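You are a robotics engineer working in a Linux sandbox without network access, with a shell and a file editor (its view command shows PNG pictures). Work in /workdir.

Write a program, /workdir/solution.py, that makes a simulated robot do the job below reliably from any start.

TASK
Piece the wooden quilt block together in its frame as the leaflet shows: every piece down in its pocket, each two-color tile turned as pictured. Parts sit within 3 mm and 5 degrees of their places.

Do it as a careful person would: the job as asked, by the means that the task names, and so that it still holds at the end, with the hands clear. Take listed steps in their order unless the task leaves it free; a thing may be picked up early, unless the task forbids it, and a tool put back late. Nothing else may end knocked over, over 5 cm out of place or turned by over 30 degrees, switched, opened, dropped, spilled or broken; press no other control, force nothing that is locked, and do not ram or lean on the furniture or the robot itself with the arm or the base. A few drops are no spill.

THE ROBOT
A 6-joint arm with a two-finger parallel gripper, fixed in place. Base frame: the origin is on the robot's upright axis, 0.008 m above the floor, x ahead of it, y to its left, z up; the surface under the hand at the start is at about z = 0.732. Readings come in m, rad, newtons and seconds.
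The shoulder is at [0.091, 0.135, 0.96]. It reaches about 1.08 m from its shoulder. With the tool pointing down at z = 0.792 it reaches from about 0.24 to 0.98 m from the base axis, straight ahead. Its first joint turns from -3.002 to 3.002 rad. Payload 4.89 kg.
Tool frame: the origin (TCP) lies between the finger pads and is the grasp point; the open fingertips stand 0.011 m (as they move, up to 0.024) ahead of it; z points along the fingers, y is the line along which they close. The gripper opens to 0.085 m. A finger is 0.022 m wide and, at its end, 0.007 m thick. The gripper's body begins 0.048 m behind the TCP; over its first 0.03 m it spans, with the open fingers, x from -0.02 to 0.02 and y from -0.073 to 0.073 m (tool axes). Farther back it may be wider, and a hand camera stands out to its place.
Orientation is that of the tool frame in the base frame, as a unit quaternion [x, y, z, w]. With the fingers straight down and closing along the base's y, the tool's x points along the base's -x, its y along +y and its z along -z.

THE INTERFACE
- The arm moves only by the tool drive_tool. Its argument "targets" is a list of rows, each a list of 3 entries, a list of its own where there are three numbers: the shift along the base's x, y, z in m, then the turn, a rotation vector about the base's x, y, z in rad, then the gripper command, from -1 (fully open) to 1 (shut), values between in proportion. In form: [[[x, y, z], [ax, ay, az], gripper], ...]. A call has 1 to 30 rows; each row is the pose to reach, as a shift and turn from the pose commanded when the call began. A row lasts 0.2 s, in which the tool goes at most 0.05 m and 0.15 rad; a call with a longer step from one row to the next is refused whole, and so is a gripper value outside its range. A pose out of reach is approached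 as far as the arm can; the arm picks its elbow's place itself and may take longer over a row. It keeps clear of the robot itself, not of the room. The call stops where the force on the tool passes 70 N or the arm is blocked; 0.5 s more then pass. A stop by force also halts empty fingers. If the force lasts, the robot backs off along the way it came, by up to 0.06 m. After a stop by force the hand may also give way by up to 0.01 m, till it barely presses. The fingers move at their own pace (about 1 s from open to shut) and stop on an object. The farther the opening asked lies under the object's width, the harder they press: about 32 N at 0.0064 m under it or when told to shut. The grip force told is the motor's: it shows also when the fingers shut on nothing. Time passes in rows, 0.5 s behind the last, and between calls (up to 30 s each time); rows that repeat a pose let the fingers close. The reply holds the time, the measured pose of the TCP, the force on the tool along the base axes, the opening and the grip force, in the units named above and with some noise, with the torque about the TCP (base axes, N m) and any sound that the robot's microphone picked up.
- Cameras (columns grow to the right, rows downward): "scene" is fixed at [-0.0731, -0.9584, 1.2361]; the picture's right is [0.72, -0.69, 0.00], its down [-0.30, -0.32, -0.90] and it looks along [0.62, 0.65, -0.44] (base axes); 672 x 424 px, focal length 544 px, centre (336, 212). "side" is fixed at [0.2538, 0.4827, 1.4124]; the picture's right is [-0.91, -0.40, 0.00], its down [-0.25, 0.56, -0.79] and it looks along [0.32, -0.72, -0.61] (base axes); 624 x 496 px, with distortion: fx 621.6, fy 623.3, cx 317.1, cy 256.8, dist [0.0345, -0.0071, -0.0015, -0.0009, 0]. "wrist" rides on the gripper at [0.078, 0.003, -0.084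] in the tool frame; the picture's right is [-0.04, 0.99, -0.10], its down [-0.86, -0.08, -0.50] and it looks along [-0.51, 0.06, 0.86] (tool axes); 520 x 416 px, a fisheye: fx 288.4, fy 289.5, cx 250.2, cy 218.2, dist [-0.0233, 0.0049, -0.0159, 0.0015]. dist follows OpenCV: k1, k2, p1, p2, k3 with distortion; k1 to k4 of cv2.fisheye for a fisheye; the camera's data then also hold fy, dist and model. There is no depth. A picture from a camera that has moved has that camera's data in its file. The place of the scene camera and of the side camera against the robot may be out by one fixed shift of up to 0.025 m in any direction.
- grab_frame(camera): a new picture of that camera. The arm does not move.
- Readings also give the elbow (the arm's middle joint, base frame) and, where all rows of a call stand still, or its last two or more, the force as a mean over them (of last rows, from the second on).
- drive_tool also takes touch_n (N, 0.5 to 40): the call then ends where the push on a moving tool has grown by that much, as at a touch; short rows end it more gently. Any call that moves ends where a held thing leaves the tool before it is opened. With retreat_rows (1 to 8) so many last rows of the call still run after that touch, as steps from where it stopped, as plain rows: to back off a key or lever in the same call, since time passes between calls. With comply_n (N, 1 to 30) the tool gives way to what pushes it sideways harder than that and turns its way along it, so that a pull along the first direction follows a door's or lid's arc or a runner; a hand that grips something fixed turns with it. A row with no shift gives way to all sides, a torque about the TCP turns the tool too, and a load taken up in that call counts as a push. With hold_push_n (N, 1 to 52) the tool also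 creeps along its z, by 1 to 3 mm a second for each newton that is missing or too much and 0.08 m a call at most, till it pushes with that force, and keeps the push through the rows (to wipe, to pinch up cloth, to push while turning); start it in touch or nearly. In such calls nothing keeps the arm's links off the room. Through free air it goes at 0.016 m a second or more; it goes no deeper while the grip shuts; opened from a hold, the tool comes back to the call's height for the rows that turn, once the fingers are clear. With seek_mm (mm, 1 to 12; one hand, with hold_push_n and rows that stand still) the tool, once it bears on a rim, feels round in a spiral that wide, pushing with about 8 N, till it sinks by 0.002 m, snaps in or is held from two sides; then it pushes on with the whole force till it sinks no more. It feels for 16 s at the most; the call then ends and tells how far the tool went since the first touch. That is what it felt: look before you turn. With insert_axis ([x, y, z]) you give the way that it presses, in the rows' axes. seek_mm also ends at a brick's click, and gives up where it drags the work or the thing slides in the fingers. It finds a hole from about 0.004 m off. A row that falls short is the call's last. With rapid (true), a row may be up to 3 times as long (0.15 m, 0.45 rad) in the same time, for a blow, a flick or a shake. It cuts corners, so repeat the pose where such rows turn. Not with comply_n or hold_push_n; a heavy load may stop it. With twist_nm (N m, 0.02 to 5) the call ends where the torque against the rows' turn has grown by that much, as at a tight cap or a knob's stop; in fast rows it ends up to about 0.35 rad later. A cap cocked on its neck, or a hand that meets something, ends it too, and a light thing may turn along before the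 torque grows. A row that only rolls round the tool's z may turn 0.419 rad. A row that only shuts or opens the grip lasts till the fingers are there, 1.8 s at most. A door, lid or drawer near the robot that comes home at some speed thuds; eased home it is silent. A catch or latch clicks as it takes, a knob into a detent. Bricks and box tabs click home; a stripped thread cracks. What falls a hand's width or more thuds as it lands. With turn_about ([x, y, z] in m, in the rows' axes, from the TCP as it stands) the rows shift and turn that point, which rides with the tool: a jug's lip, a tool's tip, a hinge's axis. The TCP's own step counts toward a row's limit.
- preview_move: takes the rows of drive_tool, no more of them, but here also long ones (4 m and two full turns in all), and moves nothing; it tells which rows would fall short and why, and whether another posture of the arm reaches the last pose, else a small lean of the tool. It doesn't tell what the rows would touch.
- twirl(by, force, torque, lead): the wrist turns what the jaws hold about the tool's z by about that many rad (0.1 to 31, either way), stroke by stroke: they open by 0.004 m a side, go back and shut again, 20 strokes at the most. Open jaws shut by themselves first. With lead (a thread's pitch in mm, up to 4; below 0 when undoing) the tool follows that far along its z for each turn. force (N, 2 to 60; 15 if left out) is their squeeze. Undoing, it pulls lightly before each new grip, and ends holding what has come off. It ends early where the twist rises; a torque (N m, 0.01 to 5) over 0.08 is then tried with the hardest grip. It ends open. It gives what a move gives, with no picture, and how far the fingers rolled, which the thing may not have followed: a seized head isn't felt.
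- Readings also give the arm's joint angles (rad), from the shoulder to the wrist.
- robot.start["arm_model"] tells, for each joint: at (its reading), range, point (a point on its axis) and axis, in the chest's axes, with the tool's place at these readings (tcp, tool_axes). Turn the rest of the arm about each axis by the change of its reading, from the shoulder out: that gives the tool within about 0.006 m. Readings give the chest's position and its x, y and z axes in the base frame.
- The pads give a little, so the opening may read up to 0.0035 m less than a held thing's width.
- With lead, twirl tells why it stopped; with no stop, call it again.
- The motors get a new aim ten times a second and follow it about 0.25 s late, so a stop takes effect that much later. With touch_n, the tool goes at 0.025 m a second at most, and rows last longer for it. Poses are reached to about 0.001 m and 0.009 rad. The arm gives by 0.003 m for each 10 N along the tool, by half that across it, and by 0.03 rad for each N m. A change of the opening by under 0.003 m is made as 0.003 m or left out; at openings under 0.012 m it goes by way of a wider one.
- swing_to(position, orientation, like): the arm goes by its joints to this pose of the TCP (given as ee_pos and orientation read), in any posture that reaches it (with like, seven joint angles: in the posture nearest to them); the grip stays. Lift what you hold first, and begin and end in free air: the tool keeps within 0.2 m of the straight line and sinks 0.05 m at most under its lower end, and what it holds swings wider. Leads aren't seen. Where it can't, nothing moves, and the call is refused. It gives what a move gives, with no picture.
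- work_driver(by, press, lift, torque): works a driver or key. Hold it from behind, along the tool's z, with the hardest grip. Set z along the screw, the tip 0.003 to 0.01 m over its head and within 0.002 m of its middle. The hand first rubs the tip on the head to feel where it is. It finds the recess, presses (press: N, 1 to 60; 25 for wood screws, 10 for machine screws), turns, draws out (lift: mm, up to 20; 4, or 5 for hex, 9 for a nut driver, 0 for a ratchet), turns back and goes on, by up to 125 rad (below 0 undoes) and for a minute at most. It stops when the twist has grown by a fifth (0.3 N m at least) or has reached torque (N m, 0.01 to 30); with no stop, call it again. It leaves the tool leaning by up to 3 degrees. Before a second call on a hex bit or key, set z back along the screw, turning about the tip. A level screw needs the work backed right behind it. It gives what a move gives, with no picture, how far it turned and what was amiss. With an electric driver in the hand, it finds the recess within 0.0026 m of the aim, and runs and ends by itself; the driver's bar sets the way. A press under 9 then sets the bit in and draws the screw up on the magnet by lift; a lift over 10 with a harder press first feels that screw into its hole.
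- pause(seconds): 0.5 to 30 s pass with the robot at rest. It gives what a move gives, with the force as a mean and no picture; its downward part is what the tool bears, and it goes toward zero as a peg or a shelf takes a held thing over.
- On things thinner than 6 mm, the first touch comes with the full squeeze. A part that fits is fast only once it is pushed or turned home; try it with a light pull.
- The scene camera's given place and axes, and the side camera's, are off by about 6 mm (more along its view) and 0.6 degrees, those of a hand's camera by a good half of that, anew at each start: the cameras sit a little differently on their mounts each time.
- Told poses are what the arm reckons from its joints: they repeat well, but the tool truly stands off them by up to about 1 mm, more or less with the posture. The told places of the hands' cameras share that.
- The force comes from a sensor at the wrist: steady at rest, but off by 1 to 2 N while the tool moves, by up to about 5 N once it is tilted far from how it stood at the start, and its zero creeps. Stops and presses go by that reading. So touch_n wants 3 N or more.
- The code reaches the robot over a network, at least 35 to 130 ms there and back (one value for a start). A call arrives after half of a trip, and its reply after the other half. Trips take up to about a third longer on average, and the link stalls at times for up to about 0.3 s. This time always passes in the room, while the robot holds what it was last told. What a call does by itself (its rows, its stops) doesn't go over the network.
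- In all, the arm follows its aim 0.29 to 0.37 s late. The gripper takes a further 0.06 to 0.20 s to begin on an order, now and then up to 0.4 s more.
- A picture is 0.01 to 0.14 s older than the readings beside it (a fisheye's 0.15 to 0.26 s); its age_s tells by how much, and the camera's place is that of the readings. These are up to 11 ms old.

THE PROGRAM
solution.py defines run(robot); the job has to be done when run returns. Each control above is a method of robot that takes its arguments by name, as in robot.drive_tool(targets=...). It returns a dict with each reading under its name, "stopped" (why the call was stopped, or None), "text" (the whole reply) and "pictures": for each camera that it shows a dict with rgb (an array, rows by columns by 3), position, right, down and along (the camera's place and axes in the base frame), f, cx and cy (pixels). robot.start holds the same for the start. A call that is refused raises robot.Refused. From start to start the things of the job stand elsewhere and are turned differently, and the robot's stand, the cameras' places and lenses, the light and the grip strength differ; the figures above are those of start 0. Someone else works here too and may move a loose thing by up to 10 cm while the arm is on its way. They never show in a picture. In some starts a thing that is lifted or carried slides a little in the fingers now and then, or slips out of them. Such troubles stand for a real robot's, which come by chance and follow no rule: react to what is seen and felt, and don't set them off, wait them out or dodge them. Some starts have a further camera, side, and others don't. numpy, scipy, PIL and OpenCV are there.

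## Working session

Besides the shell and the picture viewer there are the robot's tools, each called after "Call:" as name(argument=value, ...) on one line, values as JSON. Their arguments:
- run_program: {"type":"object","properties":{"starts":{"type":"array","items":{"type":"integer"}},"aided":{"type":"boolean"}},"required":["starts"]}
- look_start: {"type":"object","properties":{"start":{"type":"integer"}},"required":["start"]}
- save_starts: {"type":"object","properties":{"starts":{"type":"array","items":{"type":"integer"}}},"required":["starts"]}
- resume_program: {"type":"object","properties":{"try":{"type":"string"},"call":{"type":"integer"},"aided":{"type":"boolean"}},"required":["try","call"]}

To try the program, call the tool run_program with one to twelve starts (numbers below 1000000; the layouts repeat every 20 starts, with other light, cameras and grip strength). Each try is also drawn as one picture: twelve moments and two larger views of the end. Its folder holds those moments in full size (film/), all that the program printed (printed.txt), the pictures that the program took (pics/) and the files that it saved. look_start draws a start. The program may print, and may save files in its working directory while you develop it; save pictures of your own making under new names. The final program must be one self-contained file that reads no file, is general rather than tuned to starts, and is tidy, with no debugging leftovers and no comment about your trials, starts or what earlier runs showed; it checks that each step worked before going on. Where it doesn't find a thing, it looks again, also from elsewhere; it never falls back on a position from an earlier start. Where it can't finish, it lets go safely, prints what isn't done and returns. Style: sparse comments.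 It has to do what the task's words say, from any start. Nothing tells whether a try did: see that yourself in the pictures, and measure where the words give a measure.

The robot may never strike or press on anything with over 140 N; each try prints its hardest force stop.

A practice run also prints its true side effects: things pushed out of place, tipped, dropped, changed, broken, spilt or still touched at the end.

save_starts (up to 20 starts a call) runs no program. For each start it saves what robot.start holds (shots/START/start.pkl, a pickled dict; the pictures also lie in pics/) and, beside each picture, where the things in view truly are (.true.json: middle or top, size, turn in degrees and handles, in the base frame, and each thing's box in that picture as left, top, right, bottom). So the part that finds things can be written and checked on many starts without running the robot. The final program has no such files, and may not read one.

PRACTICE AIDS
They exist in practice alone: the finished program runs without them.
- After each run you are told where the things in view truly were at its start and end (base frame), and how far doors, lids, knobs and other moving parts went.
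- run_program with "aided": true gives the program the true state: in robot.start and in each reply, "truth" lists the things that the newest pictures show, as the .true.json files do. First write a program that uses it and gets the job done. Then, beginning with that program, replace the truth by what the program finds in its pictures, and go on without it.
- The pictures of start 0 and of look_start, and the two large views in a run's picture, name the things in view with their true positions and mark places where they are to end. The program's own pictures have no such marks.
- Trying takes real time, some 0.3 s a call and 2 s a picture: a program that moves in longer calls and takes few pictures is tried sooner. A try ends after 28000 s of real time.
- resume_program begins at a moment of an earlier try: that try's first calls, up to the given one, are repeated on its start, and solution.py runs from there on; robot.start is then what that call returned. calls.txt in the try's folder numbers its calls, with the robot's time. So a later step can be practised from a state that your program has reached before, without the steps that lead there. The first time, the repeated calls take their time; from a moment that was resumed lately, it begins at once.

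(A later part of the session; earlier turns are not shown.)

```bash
        views += [self.look_from((-0.01, 0, 0.09), 1.4), self.look_from((0, -0.04, 0.09), 0, (0.42, 0, 0)),
                  self.look_from((0, 0, 0.055)), self.look_from((0, 0.04, 0.09), 0, (-0.42, 0, 0)),
                  self.look_from((-0.01, 0, 0.09), -1.4)]
        self.frame, mount, shares = calibrate(views, self.frame)
        note('calibrated', self.frame.pose, mount, np.array(shares))
        if np.median(shares) < 0.6:
            raise Trouble("the hand camera's views of the frame do not agree")
        self.arm.mount = mount
        return views

    def read_leaflet(self, views):
        """Reads the pattern until two pictures agree, then the sheet's place and the order of the steps."""
        readings = []
        for offset in ((-0.01, -0.02, 0.2), (0.02, -0.12, 0.15), (-0.01, -0.1, 0.22), (-0.01, 0.06, 0.22),
                       (0.01, -0.17, 0.17), (0.0, 0.12, 0.16)):
            view = self.look_from(offset, 0, (0, -0.7, 0))
            views.append(view)
            if not readings:
                gain = white_gain(view)
                self.arm.gain = self.arm.gain * gain
                for earlier in views:
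                    earlier.rgb = earlier.rgb * gain
            pixels = find_plan(view, self.frame)
            tiles = pixels and read_tiles(view, pixels)
            readings.append(tiles)
            note('leaflet', tiles and ''.join(a[0] + str(b) for a, b in tiles.values()))
            if tiles and readings.count(tiles) > 1:
                sheet, agreement = locate_leaflet([views[2]] + views[6:], view, pixels, self.frame)
                order = read_order(views[7:], sheet) if agreement > 0.6 else None
                note('sheet', (sheet.centre - self.frame.centre) @ self.frame.axes, agreement, order)
                if order:
                    break
        else:
            raise Trouble("the leaflet cannot be read")
        self.order = order
        self.leaflet = Box(sheet.world((0.03, *SHEET_MIDDLE)), sheet.axes, (0.03, *SHEET_HALF))
        for (i, j), (_, half) in POCKETS.items():
            plain = "yellow" if i == j == 0 else "orange" if i * j else "blue"
            self.plan[i, j] = tiles.get((i, j), (plain, int(half[1] > half[0])))

    def seat(self, key):
        return self.frame.seat(key, *self.plan[key])

    def seats(self):
        return [self.seat(key) for key in self.filled]

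    def missing(self, kind):
        return [key for key in self.plan if self.plan[key][0] == kind and key not in self.filled]

    def unaccounted(self, kind):
        return len(self.missing(kind)) - sum(p.kind == kind and p.quality > 0.72 for p in self.loose)

    def observe(self, view, thorough=True):
        """Brings the list of loose pieces up to date with this view. Returns those that it shows."""
        shown, kept, seats = [], [], self.seats()
        for piece in self.loose:
            others = [p for p in self.loose + seats if p is not piece and p.distance(piece.centre) < 0.12] + [self.leaflet]
            steep = unit(view.eye - piece.centre)[2] > 0.68
            if not steep or view.sees(piece.world(piece.top_points() * piece.half * [1.4, 1.4, 1]), others).mean() < 0.9:
                kept.append(piece)
                continue
            again = fit_piece([view], piece, (0.004, 0.004, 0.003, 0.03, 0.03, 0.1), (5, 3, 2), others)
            if again.quality > 0.88:
                shown.append(again)
        kinds = [k for k in HUES if len(self.missing(k)) > sum(p.kind == k and p.quality > 0.8 for p in shown + kept)]
        for piece in find_pieces(view, self.frame, kinds, shown + seats, [self.leaflet], thorough):
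            twin = next((p for p in kept if p.kind == piece.kind and p.distance(piece.centre) < 0.006), None)
            if twin is None or piece.quality > twin.quality:
                kept = [p for p in kept if p is not twin]
                shown.append(piece)
        self.loose = [p for kind in HUES for p in sorted((p for p in shown + kept if p.kind == kind),
                                                        key=lambda p: -p.quality)[:len(self.missing(kind))]]
        return [p for p in shown if p in self.loose]

    def survey(self, kinds):
        """Looks over the bench, from more and more places, until all pieces of these kinds are found."""
        spots = [(-0.05, -0.24, 0.18), (-0.05, 0.0, 0.2), (-0.05, 0.22, 0.18), (-0.07, 0.36, 0.18), (0.04, 0.32, 0.17),
                 (-0.13, 0.2, 0.17), (-0.13, -0.1, 0.17), (-0.09, -0.34, 0.18), (0.03, -0.33, 0.17), (0.02, -0.17, 0.14),
                 (0.0, 0.0, 0.13), (0.02, 0.17, 0.14)]
        for count, offset in enumerate(spots):
            try:
                self.observe(self.look_from(offset, -self.frame.yaw), count > 3 or self.bounds is not None)
            except Trouble as e:
                note('survey', e)
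                continue
            note('survey', offset, [int(self.unaccounted(k)) for k in kinds])
            if all(self.unaccounted(kind) <= 0 for kind in kinds):
                break
        note('loose', ' '.join('%s%.2f' % (p.kind[0], p.quality) for p in self.loose))
        if self.bounds is None:
            ways = np.array([np.cross(self.leaflet.axes[:, 1], UP), self.leaflet.axes[:, 1], -self.leaflet.axes[:, 1]])
            corners = np.concatenate([box.corners() for box in self.loose + [self.frame.box()]])
            self.bounds = ways, (corners @ ways.T).max(0)

    def track_frame(self, view, others=()):
        frame, share = fit_frame(view, self.frame, (0.001, 0.001, 1e-5, 0.006, 1e-6), (5, 3, 2), self.filled,
                                 [*others, *self.loose])
        note('  frame', 1000 * (frame.pose - self.frame.pose)[[0, 1, 3]], share)
        if share < 0.6:
            raise Trouble("the frame is not where it was")
        self.frame = frame

    def frame_guesses(self, view):
        """Where the frame may be: where it was, where its lattice shows, or under a piece like one that is in it."""
        def moved(centre, yaw):
            return Frame([*centre[:2], old.top, old.yaw + wrap(yaw - old.yaw, np.pi / 2), old.scale])

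        old = self.frame
        yield old
        rough = find_frame(view)[1]
        rough = find_frame(view, moved(rough.centre, rough.yaw))[1]
        yield moved(rough.centre, rough.yaw)
        for key in list(self.filled)[:1]:
            tops = Frame(old.pose + [0, 0, THICK - POCKET_DEPTH, 0, 0])
            for piece in find_pieces(view, tops, [self.plan[key][0]], screens=[self.leaflet]):
                frame = moved(piece.centre, np.arctan2(piece.axes[1, 0], piece.axes[0, 0]))
                yield moved(frame.world(-np.append(POCKETS[key][0], 0)), frame.yaw)

    def refind_frame(self):
        for offset in ((-0.04, 0, 0.12), (-0.06, 0, 0.2), (-0.09, 0.1, 0.22), (-0.09, -0.1, 0.22)):
            view = self.look_from(offset)
            for guess in self.frame_guesses(view):
                frame, share = fit_frame(view, guess, (0.01, 0.01, 1e-5, 0.05, 1e-6), (6, 4, 3, 2), self.filled, self.loose)
                note('refind', share, frame.pose)
                if share > 0.65:
                    self.frame = frame
                    return
        raise Trouble("the frame is not to be seen")

    # Planning

    def leaflet_room(self, points, poses):
        return min(self.leaflet.distance(position + points @ axes.T).min() for position, axes in poses)

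    def route(self, start, end):
        """Waypoints from start to end that keep the hand and what it holds off the leaflet."""
        if self.leaflet is None:
            return [end]
        points = np.concatenate([*self.arm.hand_points(self.arm.gap)] + ([self.held.skin()] if self.held else []))
        wanted = min(0.02, self.leaflet_room(points, [start, end]) - 0.001)
        ahead = np.cross(self.leaflet.axes[:, 1], UP)
        foot = (self.leaflet.corners() @ ahead).min()
        routes = [[end]] + [[(p - ahead * max(p @ ahead - foot + room, 0), a) for p, a in (start, end)] + [end]
                            for room in (0.08, 0.11, 0.15)]
        return next((r for r in routes if self.leaflet_room(points, path([start] + r, 0.01)) >= wanted), routes[-1])

    def travel(self, position, axes):
        self.arm.move(*self.route(self.arm.aim, (position, axes)))

    def carry(self, position, axes):
        """Takes the held piece away from the bench's edge and to above this pose, no higher than it has to go."""
        start, ahead = self.arm.aim, self.frame.axes[:, 0]
        inward = start[0] + ahead * np.clip((self.frame.centre - start[0]) @ ahead - 0.07, 0, 0.07), start[1]
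        waypoints = [start, inward] if np.linalg.norm(position - start[0]) > 0.1 else [start]
        boxes = self.seats() + self.loose
        clearance = 0.008 + 0.08 * self.held.half.max()
        height, poses = start[0][2], []
        for p, a in [start] + path(waypoints + self.route(waypoints[-1], (position, axes)), 0.03):
            points = in_room(self.held, p, a).skin(0.012)
            below = [box.summit() for box in boxes if box.distance(points * [1, 1, 0] + box.centre * UP).min() < 0.04]
            height = max(height, p[2] + max(below + [self.frame.top]) + clearance - points[:, 2].min())
            poses.append((np.append(p[:2], height), a))
        self.arm.move(*path([start, poses[0]], 0.012), *poses)

    def rise(self):
        position, axes = self.arm.aim
        height = self.frame.top + (CARRY if self.held else TRAVEL) - position[2]
        if height > 0.002:
            back = position - axes[:, 2] * min(height, 0.02)
            self.arm.move((back, axes), (np.append(back[:2], position[2] + height), axes), stride=0.02)

    def placement(self, held, keys):
        """The best way to put the held piece into one of these pockets: (cost, key, quarter turns, lean)."""
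        if abs(swing_of(held)) > 0.2:
            return None
        _, body = self.arm.hand_points(2 * np.abs(held.axes[1]) @ held.half + 0.006)
        options = []
        for key, extra in itertools.product(keys, SYMMETRY[held.kind]):
            turns, seat = self.plan[key][1] + extra, self.seat(key)
            for lean in np.radians((0, 2, 4, 6, 8, 10, 12) if key[0] > 0 else (0,)):
                pose = pose_for(held, seat.centre, self.frame.axes @ rot([0, -lean, 0]) @ rot_z(turns * np.pi / 2))
                if not within_reach(*pose):
                    break
                if self.leaflet_room(body, [pose]) > 0.003:
                    options.append((4 * lean + 0.1 * abs(yaw_and_lean(pose[1])[0]) - 0.02 * key[0], key, turns, lean))
                    break
        return min(options, default=None)

    def open_pockets(self, kind, piece=None):
        return [key for key in self.missing(kind) if not self.lying_on(key, piece)]

    def lying_on(self, key, but=None):
        return [p for p in self.loose if p is not but and p.centre[2] > self.frame.top - 0.005
                and self.seat(key).distance(p.skin()).min() < 0.011]

    def rate_grasp(self, piece, near, *way):
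        """The grasp with the opening that leaves most room around the fingers, with its risk and cost."""
        best = None
        for spare in (0.007, 0.005, 0.0035, 0.0025, 0.0017):
            grasp = Grasp(piece, *way, spare)
            tips, body = (grasp.position + part @ grasp.axes.T for part in self.arm.hand_points(grasp.opening))
            points = np.concatenate([tips - back * grasp.axes[:, 2] for back in (0.0015, 0.02)] + [body])
            room = min(spare, *(box.distance(points).min() for box in near))
            if best is None or room > best[0] + 0.0002:
                best = room, grasp, points, body
            if room >= spare:
                break
        room, grasp, points, body = best
        ways, limits = self.bounds
        overhang = ((points @ ways.T).max(0) - np.maximum(limits, (piece.corners() @ ways.T).max(0))).max()
        room = min(room, points[:, 2].min() - piece.corners()[:, 2].min() + 0.001, body[:, 2].min() - self.frame.foot)
        grasp.risk += (1.5 * ramp(room, 0.004, 0.001) + 1000 * max(0.001 - room, 0) + 50 * max(overhang - 0.025, 0)
                       + 500 * max(0.008 - self.leaflet.distance(points).min(), 0))
        placement = self.placement(grasp.held, self.open_pockets(piece.kind, piece))
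        yaw, lean = yaw_and_lean(grasp.axes)
        grasp.cost = (grasp.risk + 1.5 * sum(grasp.unlike(failure) < 0.012 for failure in self.failures) + 0.1 * yaw ** 2
                      + 3 * lean @ lean + (placement[0] if placement else 2.0))
        return grasp

    def grasps(self, piece):
        """Ways to take the piece, the cheapest first. Awkward ones are looked at only if no plain one will do."""
        near = [box for box in self.loose + self.seats() if box is not piece and box.distance(piece.centre) < 0.13]
        strip = piece.kind == "blue"
        offsets = piece.half[0] * np.array([0, -0.15, 0.15, -0.3, 0.3, -0.5, 0.5] if strip else [0, -0.45, 0.45])
        pitches = (0.17, -0.17, 0.35, -0.35, 0.6, -0.6, 0.95, -0.95)[:4 if strip else 8]
        options = []
        for batch in ([(0, 0)], [(offset, 0) for offset in offsets[1:]], [(0, pitch) for pitch in pitches]):
            for turns, way in itertools.product((0, 2) if strip else range(4), batch):
                if within_reach(*Grasp(piece, turns, *way, 0).back(0)):
                    options.append(self.rate_grasp(piece, near + [self.frame.box()], turns, *way))
            if any(grasp.cost < 0.8 for grasp in options):
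                break
        return sorted(options, key=lambda grasp: grasp.cost)

    def choose(self, kind):
        """The next piece to take: whatever lies in the way, else the one with the fewest easy grasps."""
        def rank(piece):
            options = self.grasps(piece)
            if not options:
                return np.inf
            return 3 * (piece.quality <= 0.72) + max(options[0].cost, 0.6) + 0.1 * sum(g.risk < 0.3 for g in options)

        if self.unaccounted(kind) >= len(self.missing(kind)):
            self.survey([kind])
        strays = [p for key in self.missing(kind) for p in self.lying_on(key)]
        strays += [p for p in self.loose if p.kind == kind and p.quality > 0.72 and p.summit() > self.frame.top + 0.012]
        if strays:
            return max(strays, key=lambda p: p.summit())
        piece = min((p for p in self.loose if p.kind == kind), key=rank, default=None)
        if piece is None:
            raise Lost(kind)
        return piece

    # Handling

    def best_grasp(self, piece):
        options = self.grasps(piece)
        if not options:
            self.loose.remove(piece)
            raise Trouble(f"the {NAMES[piece.kind]} is out of reach")
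        return options[0]

    def look_at(self, piece):
        """Looks at a piece from aside of its grasp. Returns the view and the piece as it lies now."""
        axes = pointing(yaw_and_lean(self.best_grasp(piece).axes)[0])
        above = np.append(piece.centre[:2], max(self.frame.top, piece.summit()) + TRAVEL + 0.01) - 0.015 * axes[:, 0]
        _, body = self.arm.hand_points(MAX_GAP)
        middle = self.frame.beside((-0.05, 0, 0))
        spot = min((above + aside * axes[:, 1] for aside in (-0.06, 0.06)), key=lambda p: np.linalg.norm(p - middle)
                   + (not within_reach(p, axes)) + (self.leaflet_room(body, [(p, axes)]) < 0.008))
        while self.leaflet_room(body, [(spot, axes)]) < 0.008:
            spot = spot - 0.005 * self.leaflet.axes[:, 0]
        self.arm.grip = -1.0
        self.travel(spot, axes)
        view = self.arm.look()
        piece.quality = 0.3
        shown = [p for p in self.observe(view) if p.kind == piece.kind and piece.distance(p.centre) < 0.012]
        self.loose = [p for p in self.loose if p is not piece]
        again = min(shown, key=lambda p: np.linalg.norm(p.centre - piece.centre), default=None)
        note('pick', piece.kind, piece.centre, again and 1000 * (again.centre - piece.centre), again and again.quality)
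        if again is None:
            raise Trouble(f"the {NAMES[piece.kind]} is not where it was")
        return view, again

    def pick(self, piece):
        arm, name = self.arm, NAMES[piece.kind]
        aside, piece = self.look_at(piece)
        others = [p for p in self.loose + self.seats() if p is not piece and p.distance(piece.centre) < 0.12]
        grasp = self.best_grasp(piece)
        for _ in range(3):
            self.failures.append(grasp)
            arm.grip = float(1 - 2 * grasp.opening / MAX_GAP)
            self.travel(*grasp.back(0.06))
            if arm.feel(grasp.back(0.035), grasp.back(0.035), force=6):
                raise Trouble(f"the hand met something above the {name}")
            self.loose.remove(piece)
            piece = gauge_piece([aside, arm.look()], piece, self.frame, others)
            note('  exact z', 1000 * (piece.centre[2] + piece.half[2] - self.frame.top), 'tilt', np.degrees(piece.tilt()), piece.quality, 'yaw', np.degrees(yaw_and_lean(grasp.axes)[0]), 'swing', swing_of(grasp.held), 'risk', grasp.risk, 'cost', grasp.cost)
            if piece.quality < 0.5:
                raise Trouble(f"the {name} looks different from close by")
            self.loose.append(piece)
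            planned = self.failures.pop()
            grasp = min(self.grasps(piece), key=lambda g: g.cost + min(10 * g.unlike(planned), 0.7), default=None)
            if grasp is None:
                raise Trouble(f"the {name} is out of reach")
            if grasp.unlike(planned) < 0.025:
                break
            self.rise()
        else:
            raise Trouble(f"the {name} offers no clear grasp")
        self.failures.append(grasp)
        arm.grip = float(1 - 2 * grasp.opening / MAX_GAP)
        if arm.feel(grasp.back(0.022), grasp.back(0.022), grasp.back(0), force=5, stride=0.0035):
            raise Trouble(f"the fingers met something beside the {name}")
        arm.set_gap(0)
        note('  gap', 1000 * arm.gap, 1000 * grasp.width, 'off', 1000 * (arm.position - grasp.position), arm.force)
        if not -0.005 < arm.gap - grasp.width < 0.002:
            arm.set_gap(max(grasp.opening, arm.gap + 0.004))
            raise Trouble(f"the fingers did not close on the {name}")
        self.failures.pop()
        self.loose.remove(piece)
        self.held = self.gripped = between_pads(in_hand(piece, *arm.pose))

    def holding(self):
        return self.held is not None and self.arm.gap > 2 * self.held.half.min() - 0.006

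    def track_held(self, view):
        """Measures how the piece sits between the pads: as gripped or lower, unless the picture clearly says otherwise."""
        held, pose = self.gripped, self.arm.pose
        _, across, downward = np.abs(held.axes) > 0.7
        sliding = np.concatenate([np.where(downward, 0.004, 0.0002), np.full(3, 1e-5)])
        free = np.concatenate([np.where(across, 0.0003, 0.004), np.where(across, 0.08, 1e-5)])
        best = max((fit_piece([view], in_room(held.posed(held.centre + sunk * UP, held.axes), *pose), sliding, (6, 4, 3))
                    for sunk in (0, 0.004, 0.008)), key=lambda p: p.quality + 5 * p.centre[2])
        q0 = best.quality
        wanted = max(best.quality + 0.15, 0.7)
        for swing, x, z in itertools.product((0, -0.15, 0.15, -0.35, 0.35), (0, -0.006, 0.006), (0, 0.005)):
            if best.quality > 0.8:
                break
            pads, turn = (tip_reach(self.arm.gap) - 0.005) * UP, rot([0, swing, 0])
            guess = held.posed(pads + turn @ (held.centre + (x, 0, z) - pads), turn @ held.axes)
            fit = fit_piece([view], in_room(guess, *pose), free, (9, 6, 4, 3, 2))
            if fit.quality > wanted:
                best, wanted = fit, fit.quality + 0.03
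        self.held = in_hand(best, *pose)
        note('  held', 1000 * (self.held.centre - held.centre), np.degrees(swing_of(self.held) - swing_of(held)), q0, best.quality)
        if best.quality < 0.35:
            self.held = held
            raise Trouble(f"the {NAMES[held.kind]} cannot be made out in the fingers")
        return best

    def measure(self):
        """Frame and held piece from one picture, so that the camera's own errors cancel between them."""
        view = self.arm.look()
        piece = self.track_held(view)
        self.track_frame(view, [Box(piece.centre, piece.axes, piece.half + 0.001)])

    def place(self, key, turns, lean):
        """Dips a corner of the piece into the pocket, slides it to the pocket's corner, levels it and lowers it."""
        arm, scale = self.arm, self.frame.scale
        (middle, half), depth = scale * np.array(POCKETS[key]), scale * POCKET_DEPTH
        slopes = np.minimum(0.0028 / half, 0.21)
        last = np.arange(2) == np.argmax(half)
        corner = np.array([1 if key[0] < 0 else -1, 1 if key[1] > 0 else -1])

        def pose_at(height, shift=0.0, tilt=0):
            pitch, roll = corner * np.maximum(tilt * slopes, (lean, 0))
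            tilts = [rot([0, pitch, 0]), rot([-roll, 0, 0])]
            axes = self.frame.axes @ np.matmul(*(tilts if last[0] else tilts[::-1]))
            rim = self.frame.beside([*(middle + corner * (half + shift)), 0])
            centre = rim + axes @ [*(-corner * half), scale * THICK / 2 + height]
            return pose_for(self.held, centre, axes @ rot_z(turns * np.pi / 2))

        note('place', key, turns, np.degrees(lean), np.degrees(yaw_and_lean(pose_at(0)[1])[0]))
        self.carry(*pose_at(0.02))
        self.measure()
        for margin, dip in ((0.0013, -0.003), (0.0018, -0.004), (0.0023, -0.005), (0.0028, -0.005)):
            away, against = -margin - PLAY, margin - PLAY
            hover = arm.aim[0][2] - pose_at(0)[0][2]
            if arm.feel(pose_at(hover), pose_at(0.005, away, 1), pose_at(0.005, away, 1), force=6):
                raise Trouble("something is in the way above the pocket")
            self.measure()
            s1 = arm.feel(pose_at(0.002, away, 1), pose_at(dip, away, 1), force=4, stride=0.0015)
            dip = arm.aim[0][2] - pose_at(0, away, 1)[0][2] + 0.0004
            s2 = arm.feel(pose_at(dip, away, 1), pose_at(dip, against, 1), pose_at(dip, against, 1),
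                     pose_at(dip, against, last), pose_at(dip, against), force=10, stride=0.0015)
            f2 = arm.force
            s3 = arm.feel(pose_at(dip - 0.001), pose_at(-depth - 0.001), force=6, stride=0.0015)
            short = arm.position[2] - pose_at(-depth)[0][2]
            note('  insert', 1000 * margin, s1, s2, s3, 'dip', 1000 * dip, 'end', 1000 * (arm.position - pose_at(-depth)[0]), f2, arm.force)
            if short < 0.002 or self.seated(arm.look(), key):
                return self.release()
            arm.move((arm.aim[0] + 0.005 * UP, arm.aim[1]), pose_at(0.008), stride=0.004)
        raise Trouble(f"the {NAMES[self.held.kind]} does not go into its pocket")

    def release(self):
        piece = in_room(self.held, *self.arm.pose)
        self.arm.set_gap(2 * np.abs(self.held.axes[1]) @ self.held.half + 0.006)
        self.held = None
        self.rise()
        return piece

    def seated(self, view, key):
        """Whether the view shows the right piece down in this pocket and turned right; None if it cannot tell."""
        wanted = self.seat(key)
        others = [self.seat(k) for k in self.filled if k != key] + [self.frame.box()]
        others += [p for p in self.loose if p.centre[2] > wanted.centre[2] + 0.01]
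        share = colour_share(view, wanted, others)
        if share is None or view.sees(wanted.corners()[1::2], others).mean() < 0.7:
            return None
        piece = fit_piece([view], wanted, (0.0004, 0.0004, 0.004, 0.1, 0.1, 0.03), (7, 4, 3, 2), others)
        rise = (piece.corners() - wanted.corners())[:, 2]
        aside = np.abs(wanted.local(piece.centre)[:2]).max()
        note('  seated', key, 1000 * (piece.centre - wanted.centre), 1000 * rise.max(), share, piece.quality)
        if piece.quality < 0.6:
            return None if share > 0.85 else False
        return bool(abs(rise.mean()) < 0.0028 and rise.max() < 0.0048 and aside < 0.002)

    def set_aside(self):
        """Puts the held piece down on a free spot beside the frame, as level as the hand can."""
        frame, held = self.frame, self.held
        axes = frame.axes @ DOWN @ rot([0, -np.clip(swing_of(held), -0.45, 0.45), 0])
        outline = in_room(held, np.zeros(3), axes).skin()
        points = np.concatenate([outline, np.concatenate(self.arm.hand_points(self.arm.gap + 0.01)) @ axes.T])
        spots = [frame.beside((x, side * y, frame.foot - frame.top - outline[:, 2].min()))
                 for x in (-0.07, -0.035, 0, 0.035) for side in (-1, 1) for y in np.arange(0.17, 0.3, 0.02)]

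        def merit(spot):
            room = min(0.025, *(box.distance(spot + points).min() for box in self.loose + [frame.box(), self.leaflet]))
            return room - 0.02 * np.linalg.norm(spot - self.arm.position) + within_reach(spot, axes)
        spot = max(spots, key=merit)
        note('set aside', spot, merit(spot))
        self.carry(spot, axes)
        if not self.arm.feel((spot + UP * 0.008, axes), force=4):
            self.arm.feel((spot - UP * 0.012, axes), force=4, stride=0.0015)
        self.loose.append(self.release().upright())

    def step(self, kind):
        if self.held is None:
            self.pick(self.choose(kind))
        placement = self.placement(self.held, self.open_pockets(kind)) if self.held.kind == kind else None
        if placement is None:
            return self.set_aside()
        key = placement[1]
        self.place(*placement[1:])
        view = self.arm.look()
        self.track_frame(view, [self.seat(key)])
        if not self.seated(view, key):
            raise Trouble(f"the {NAMES[kind]} may not sit right")
        self.filled[key] = self.plan[key]

    def inspect(self):
        """Checks every pocket from above and notes which ones hold the right piece, properly seated."""
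        verdicts, views = {key: [] for key in self.plan}, []
        for offset in ((-0.04, 0, 0.12), (0.03, -0.05, 0.12), (0.03, 0.05, 0.12)):
            views.append(self.look_from(offset))
            self.track_frame(views[-1])
            for key in self.plan:
                verdicts[key].append(self.seated(views[-1], key))
        self.filled = {key: self.plan[key] for key in [*self.filled, *self.plan]
                       if verdicts[key].count(True) + (key in self.filled) > verdicts[key].count(False)}
        note('inspect', len(self.filled), ' '.join(''.join('?' if v is None else 'ny'[v] for v in vs) for vs in verdicts.values()))
        self.loose = [p for p in self.loose if all(seat.distance(p.centre) > 0 for seat in self.seats())]
        return views

    def recover(self):
        """Gets clear after a step went wrong, and finds out how things lie now."""
        arm = self.arm
        arm.follow([arm.aim] * 4)
        if not self.holding():
            self.held = None
        self.rise()
        if self.held is not None:
            try:
                return self.track_frame(arm.look(), [in_room(self.held, *arm.pose)])
            except Trouble:
                return self.refind_frame()
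        arm.grip = -1.0
        self.travel(arm.position * [1, 1, 0] + (-0.02, 0, self.frame.top + 0.14), DOWN)
        here = arm.look()
        self.refind_frame()
        self.observe(here)
        for view in self.inspect():
            if any(self.unaccounted(kind) > 0 for kind in self.order):
                self.observe(view)
        if any(self.unaccounted(kind) > 0 for kind in self.order):
            self.survey(self.order)

    def prepare(self):
        for attempts_left in (2, 1, 0):
            try:
                self.read_leaflet(self.calibrate_camera(self.locate_frame()))
                return self.survey(self.order)
            except Trouble as trouble:
                if not attempts_left:
                    raise
                print(f"Looking again: {trouble}")

    def assemble(self):
        self.prepare()
        setbacks, upset = 0, False
        for _ in range(6 * len(POCKETS)):
            try:
                if upset:
                    self.recover()
                    if self.held is not None and setbacks % 2 == 0:
                        self.set_aside()
                    upset = False
                kind = next((kind for kind in self.order if self.missing(kind)), None)
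                if kind is not None:
                    self.step(kind)
                    setbacks = 0
                    continue
                self.arm.grip = -1.0
                self.inspect()
                if not any(self.missing(kind) for kind in self.order):
                    return
            except Lost as lost:
                note('LOST', lost)
                self.order.remove(lost.args[0])
            except Trouble as trouble:
                print(f"Trying again: {trouble}")
                note('TROUBLE', trouble)
                setbacks, upset = setbacks + 1, True
                if setbacks > 8:
                    raise
        raise Trouble("too many attempts")

    def withdraw(self):
        """Puts down what is still in the hand and takes the hand clear of the work."""
        arm = self.arm
        if self.holding():
            try:
                self.set_aside()
            except Trouble:
                arm.feel((arm.position * [1, 1, 0] + UP * self.frame.top, arm.aim[1]), force=4, stride=0.003)
                self.release()
        if self.frame is not None:
            self.held = None
            self.rise()
            self.travel(self.frame.beside((-0.06, 0, 0.2)), DOWN)

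    def report(self):
        left = [f"{len(self.missing(kind))} x {name}" for kind, name in NAMES.items() if self.missing(kind)]
        if not self.plan:
            print("Not done: no piece has been placed.")
        else:
            print(f"Not done: still to be placed are {', '.join(left)}." if left else "The quilt block is complete.")


def run(robot):
    job = Job(robot)
    for stage in (job.assemble, job.withdraw):
        try:
            stage()
        except Trouble as trouble:
            print(f"Stopped: {trouble}")
    job.report()
E
cat >> dev.py <<'E'
class FakeRobot:
    Refused=RuntimeError
def job_at(e):
    r=FakeRobot(); r.start=dict(ee_pos=e['hand'][0],orientation=Rotation.from_matrix(e['hand'][1]).as_quat(),finger_gap=e['hand'][2],force=[0,0,0],pictures=dict(wrist=e['pic']))
    j=Job(r); j.frame=Frame(e['frame']); j.plan=e['plan']; j.filled={k:j.plan[k] for k in e['filled']}; j.order=list(HUES)
    j.loose=[piece_of(p) for p in e['loose']]; j.held=piece_of(e['held']); j.gripped=piece_of(e.get('gripped')) or j.held; j.leaflet=Box(*e['leaflet'])
    j.arm.mount=e['mount']; j.arm.gain=e['gain']
    ways = np.array([np.cross(j.leaflet.axes[:, 1], UP), j.leaflet.axes[:, 1], -j.leaflet.axes[:, 1]])
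    j.bounds=e.get('bounds') or (ways,np.full(3,9.))
    return j
NOTES=[]
def fmt(x): return '%.2f' % x if isinstance(x, (float, np.floating)) else np.array2string(x, precision=2) if isinstance(x, np.ndarray) else str(x)
def quiet(*a): NOTES.append(a)
def loud(*a): print(' '.join(map(fmt,a)))
core.note=quiet
E
cat > t10.py <<'E'
from dev import *
for run,last in (('006_start19',125),('006_start1',135),('006_start7',80),('006_start2',90)):
    L,C=load2('runs/'+run); fr=Frame(L[12]['frame']); shares=[]; errs=[]; t0=time.time(); res={}; bad=[]; prev=-9; hq=[]
    for i in range(13,last):
        e=L[i]; j=job_at(e); j.frame=fr; v=view_of(e)
        if np.abs((e['hand'][0]-fr.centre)[:2]).max()>0.13: continue
        tf=[t for t in e['truth'] if 'frame' in t['name']][0]['centre']
        true={k for k in j.plan for t in e['truth'] if t['name'].startswith(j.plan[k][0]) and np.abs(t['centre']-j.seat(k).centre).max()<0.0025}
        j.filled.update({k:j.plan[k] for k in true if not (j.held and np.linalg.norm((j.seat(k).centre-j.arm.position)[:2])<0.02)})
        others=[]
        if j.held:
            if L[i-1]['held'] is None: g=j.held
            j.gripped=g
            try: others=[j.track_held(v)]
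            except Trouble: pass
            if L[i-2]['held'] is None: n=NOTES[-1]; hq.append('%d%s(%.1f,%.1f,%.0f|%.2f)'%(i,g.kind[0],n[1][0],n[1][2],n[2],n[3]))
        try: j.track_frame(v,others)
        except Trouble: bad.append(i)
        shares.append(NOTES[-1][2]); fr=j.frame; errs.append(1000*(fr.centre-tf)[:2])
        for k in true:
            r=j.seated(v,k); res.setdefault(j.plan[k][0][0],[]).append(r)
            if r is False: print('   FN',i,*map(fmt,NOTES[-1]))
    print(run,'share',np.percentile(shares,[0,10,50]),'bad',bad,'err',np.std(errs,0),np.abs(errs).max(0),'t %.0f'%(time.time()-t0),{k:(v.count(True),v.count(None),v.count(False)) for k,v in res.items()})
    print(' '.join(hq))
E
sh build.sh; python t10.py 2>&1 | cut -c1-900 | awk '/FN/{n++; if(n>25) next} {print}'
```

```text
   FN 55   seated (0, 1) [-0.06  0.25 -0.04] 0.40 0.67 0.33
   FN 56   seated (0, 1) [-0.04  0.33 -0.2 ] 0.43 0.77 0.38
   FN 118   seated (1, 0) [-0.01 -0.11 -0.19] 0.93 0.11 0.04
   FN 123   seated (1, 0) [-0.01 -0.14 -1.74] -0.91 0.11 0.04
   FN 124   seated (0, -2) [-0.01  0.06 -0.71] 0.43 0.33 0.41
006_start19 share [0.9127 0.9398 0.9694] bad [] err [0.2932 0.3143] [0.9356 1.2537] t 18 {'y': (62, 16, 0), 'g': (199, 79, 4), 'r': (158, 76, 0), 'b': (51, 75, 1)}
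15y(-0.0,0.5,0|0.99) 16y(-0.0,0.1,0|1.00) 20g(-0.0,-0.1,0|0.95) 21g(-0.0,-0.4,0|1.00) 25g(-0.0,0.3,0|1.00) 26g(-0.0,0.2,-0|1.00) 30g(0.0,0.2,-0|0.99) 31g(0.0,0.5,-0|0.97) 35g(-0.0,-0.2,-0|0.78) 36g(-0.0,-0.5,-0|0.79) 40r(-0.1,-0.3,0|0.93) 41r(-0.0,-0.6,0|0.90) 45r(-0.0,0.1,-0|0.92) 46r(0.0,-0.0,-0|1.00) 50r(-0.0,-0.5,0|0.83) 51r(-0.0,-0.4,0|0.89) 55r(0.0,-0.3,-0|1.00) 56r(-0.0,-0.2,-0|0.98) 60b(-0.1,-0.1,0|0.92) 61b(-0.0,-0.3,-0|0.90) 71b(-0.0,-0.1,0|0.85) 72b(-0.0,0.0,0|0.83) 81b(-0.2,3.5,-3|0.77) 82b(0.1,0.5,0|0.97) 86b(0.1,0.0,-0|0.99) 87b(0.1,0.0,0|0.95) 91o(-0.0,0.6,0|0.69) 92o(-0.0,0.1,0|0.78) 116o(-0.0,-0.1,0|0.69) 117o(-0.0,-0.2,0|0.61) 121o(-0.0,-0.9,0|0.64) 122o(-0.0,-0.7,0|0.47)
   FN 41   seated (0, -1) [-0.05  0.09  0.92] 1.14 0.67 0.36
   FN 42   seated (0, -1) [-0.02 -0.04  0.92] 1.10 0.83 0.51
   FN 46   seated (1, 0) [0.21 0.02 0.71] 1.34 0.67 0.33
   FN 47   seated (1, 0) [ 0.13 -0.02  0.68] 1.05 0.83 0.51
   FN 51   seated (-1, 0) [ 0.11 -0.02  0.26] 0.99 0.83 0.54
   FN 52   seated (-1, 0) [-0.03  0.01  0.36] 0.74 0.80 0.45
   FN 56   seated (1, 0) [0.04 0.07 0.05] 0.16 0.67 0.50
   FN 57   seated (1, 0) [0.12 0.06 0.21] 0.68 0.83 0.55
   FN 95   seated (0, 0) [ 0.06 -0.32  4.19] 7.22 0.00 0.00
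   FN 95   seated (-1, 0) [-0.05  0.25  1.53] 3.27 0.00 0.00
   FN 107   seated (0, -2) [-0.02  0.06  2.18] 5.19 1.00 0.90
   FN 124   seated (1, 0) [-0.01  0.09  0.33] 0.75 0.00 0.00
006_start1 share [0.8082 0.8942 0.9716] bad [] err [0.2978 0.3023] [1.1507 0.8809] t 16 {'y': (56, 23, 1), 'r': (193, 87, 10), 'g': (156, 86, 0), 'b': (26, 44, 1), 'o': (2, 1, 0)}
16y(-0.0,-0.6,0|0.97) 17y(0.0,0.1,0|0.99) 21r(-0.0,-0.4,0|0.84) 22r(-0.0,-0.8,0|0.89) 26r(-0.0,-0.2,0|1.00) 27r(-0.0,0.0,-0|0.95) 31r(-0.0,-0.1,-0|1.00) 32r(0.0,0.4,-0|1.00) 36r(-0.0,0.1,-0|0.95) 37r(-0.0,-0.4,-0|0.93) 41g(-0.0,0.4,0|0.95) 42g(-0.0,-0.1,0|0.87) 46g(-0.0,0.8,-0|1.00) 47g(-0.0,0.9,-0|0.95) 51g(-0.0,5.0,-0|1.00) 52g(-0.0,4.9,-0|1.00) 56g(-0.0,2.8,0|0.95) 57g(-0.0,3.0,-0|0.95) 77b(-0.1,0.8,-0|0.88) 86b(-0.0,-0.8,-0|0.83) 87b(-0.0,-1.0,-0|0.83) 98b(-0.0,1.8,-0|0.81) 99b(-0.1,3.0,-0|0.78) 112b(-0.1,0.9,0|0.99) 113b(-0.0,1.9,-0|0.98) 117b(0.2,3.3,-0|0.89) 118b(0.2,3.7,-0|0.84) 122o(0.7,1.2,-14|0.58) 123o(-0.0,2.0,0|0.72) 130o(7.4,9.5,2|0.58) 131o(-0.0,0.0,0|0.81)
   FN 31   seated (0, 0) [-0.07 -0.17  0.63] 0.72 0.67 0.31
   FN 43   seated (0, -1) [-0.04 -0.    0.99] 1.09 0.67 0.34
   FN 44   seated (0, -1) [-0.03 -0.1   0.87] 1.10 0.80 0.56
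   FN 53   seated (0, 1) [-0.04  0.07  0.69] 1.37 0.67 0.35
   FN 54   seated (0, 1) [-0.03  0.08  0.72] 1.14 0.83 0.51
   FN 58   seated (1, 0) [-0.02  0.02  0.1 ] 1.06 0.67 0.43
   FN 59   seated (1, 0) [0.34 0.09 0.08] 0.72 0.80 0.48
006_start7 share [0.8462 0.9366 0.9749] bad [] err [0.4285 0.4072] [0.8273 2.0269] t 6 {'y': (28, 13, 1), 'g': (88, 45, 6), 'r': (47, 35, 0), 'b': (0, 4, 0)}
16y(-0.0,-1.4,0|1.00) 17y(-0.0,-1.0,-0|1.00) 21g(-0.0,-0.5,-0|1.00) 22g(-0.0,-0.8,-0|0.97) 26g(-0.0,0.9,-0|0.89) 27g(0.1,0.6,-0|1.00) 31g(-0.0,-0.2,0|0.94) 32g(-0.0,0.1,-0|1.00) 43r(0.0,-0.2,0|1.00) 44r(0.0,-0.0,-0|1.00) 48r(-0.0,0.5,-0|0.95) 49r(0.1,0.4,-0|1.00) 53r(-0.0,0.4,0|1.00) 54r(0.0,0.6,-0|0.98) 58r(0.0,2.5,0|1.00) 59r(0.0,2.8,0|1.00) 63b(-0.2,-2.9,0|0.92) 71b(-0.0,-1.6,0|0.89) 72b(-0.0,-1.4,0|0.83)
   FN 39   seated (0, 1) [-0.04  0.07  0.62] 1.44 0.67 0.37
006_start2 share [0.7938 0.8495 0.9241] bad [] err [0.2905 0.4599] [0.8289 1.0799] t 6 {'y': (40, 7, 0), 'g': (129, 20, 9), 'r': (84, 3, 0)}
14y(-0.0,-0.3,0|1.00) 15y(0.0,0.0,0|1.00) 19g(0.0,0.5,0|0.93) 20g(0.0,0.5,0|0.91) 24g(-0.0,-0.2,-0|0.81) 25g(0.0,0.2,-0|0.78) 29g(-0.0,-0.5,-0|0.90) 30g(-0.0,-0.4,-0|0.90) 34g(0.0,-0.4,-0|0.97) 35g(0.0,-0.0,-0|0.97) 39r(0.0,0.2,0|1.00) 40r(0.0,0.1,0|0.98) 44r(0.0,0.6,0|0.93) 45r(0.0,0.5,0|0.93) 49r(-0.0,-0.0,0|0.79) 50r(-0.0,0.2,0|0.80)
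```

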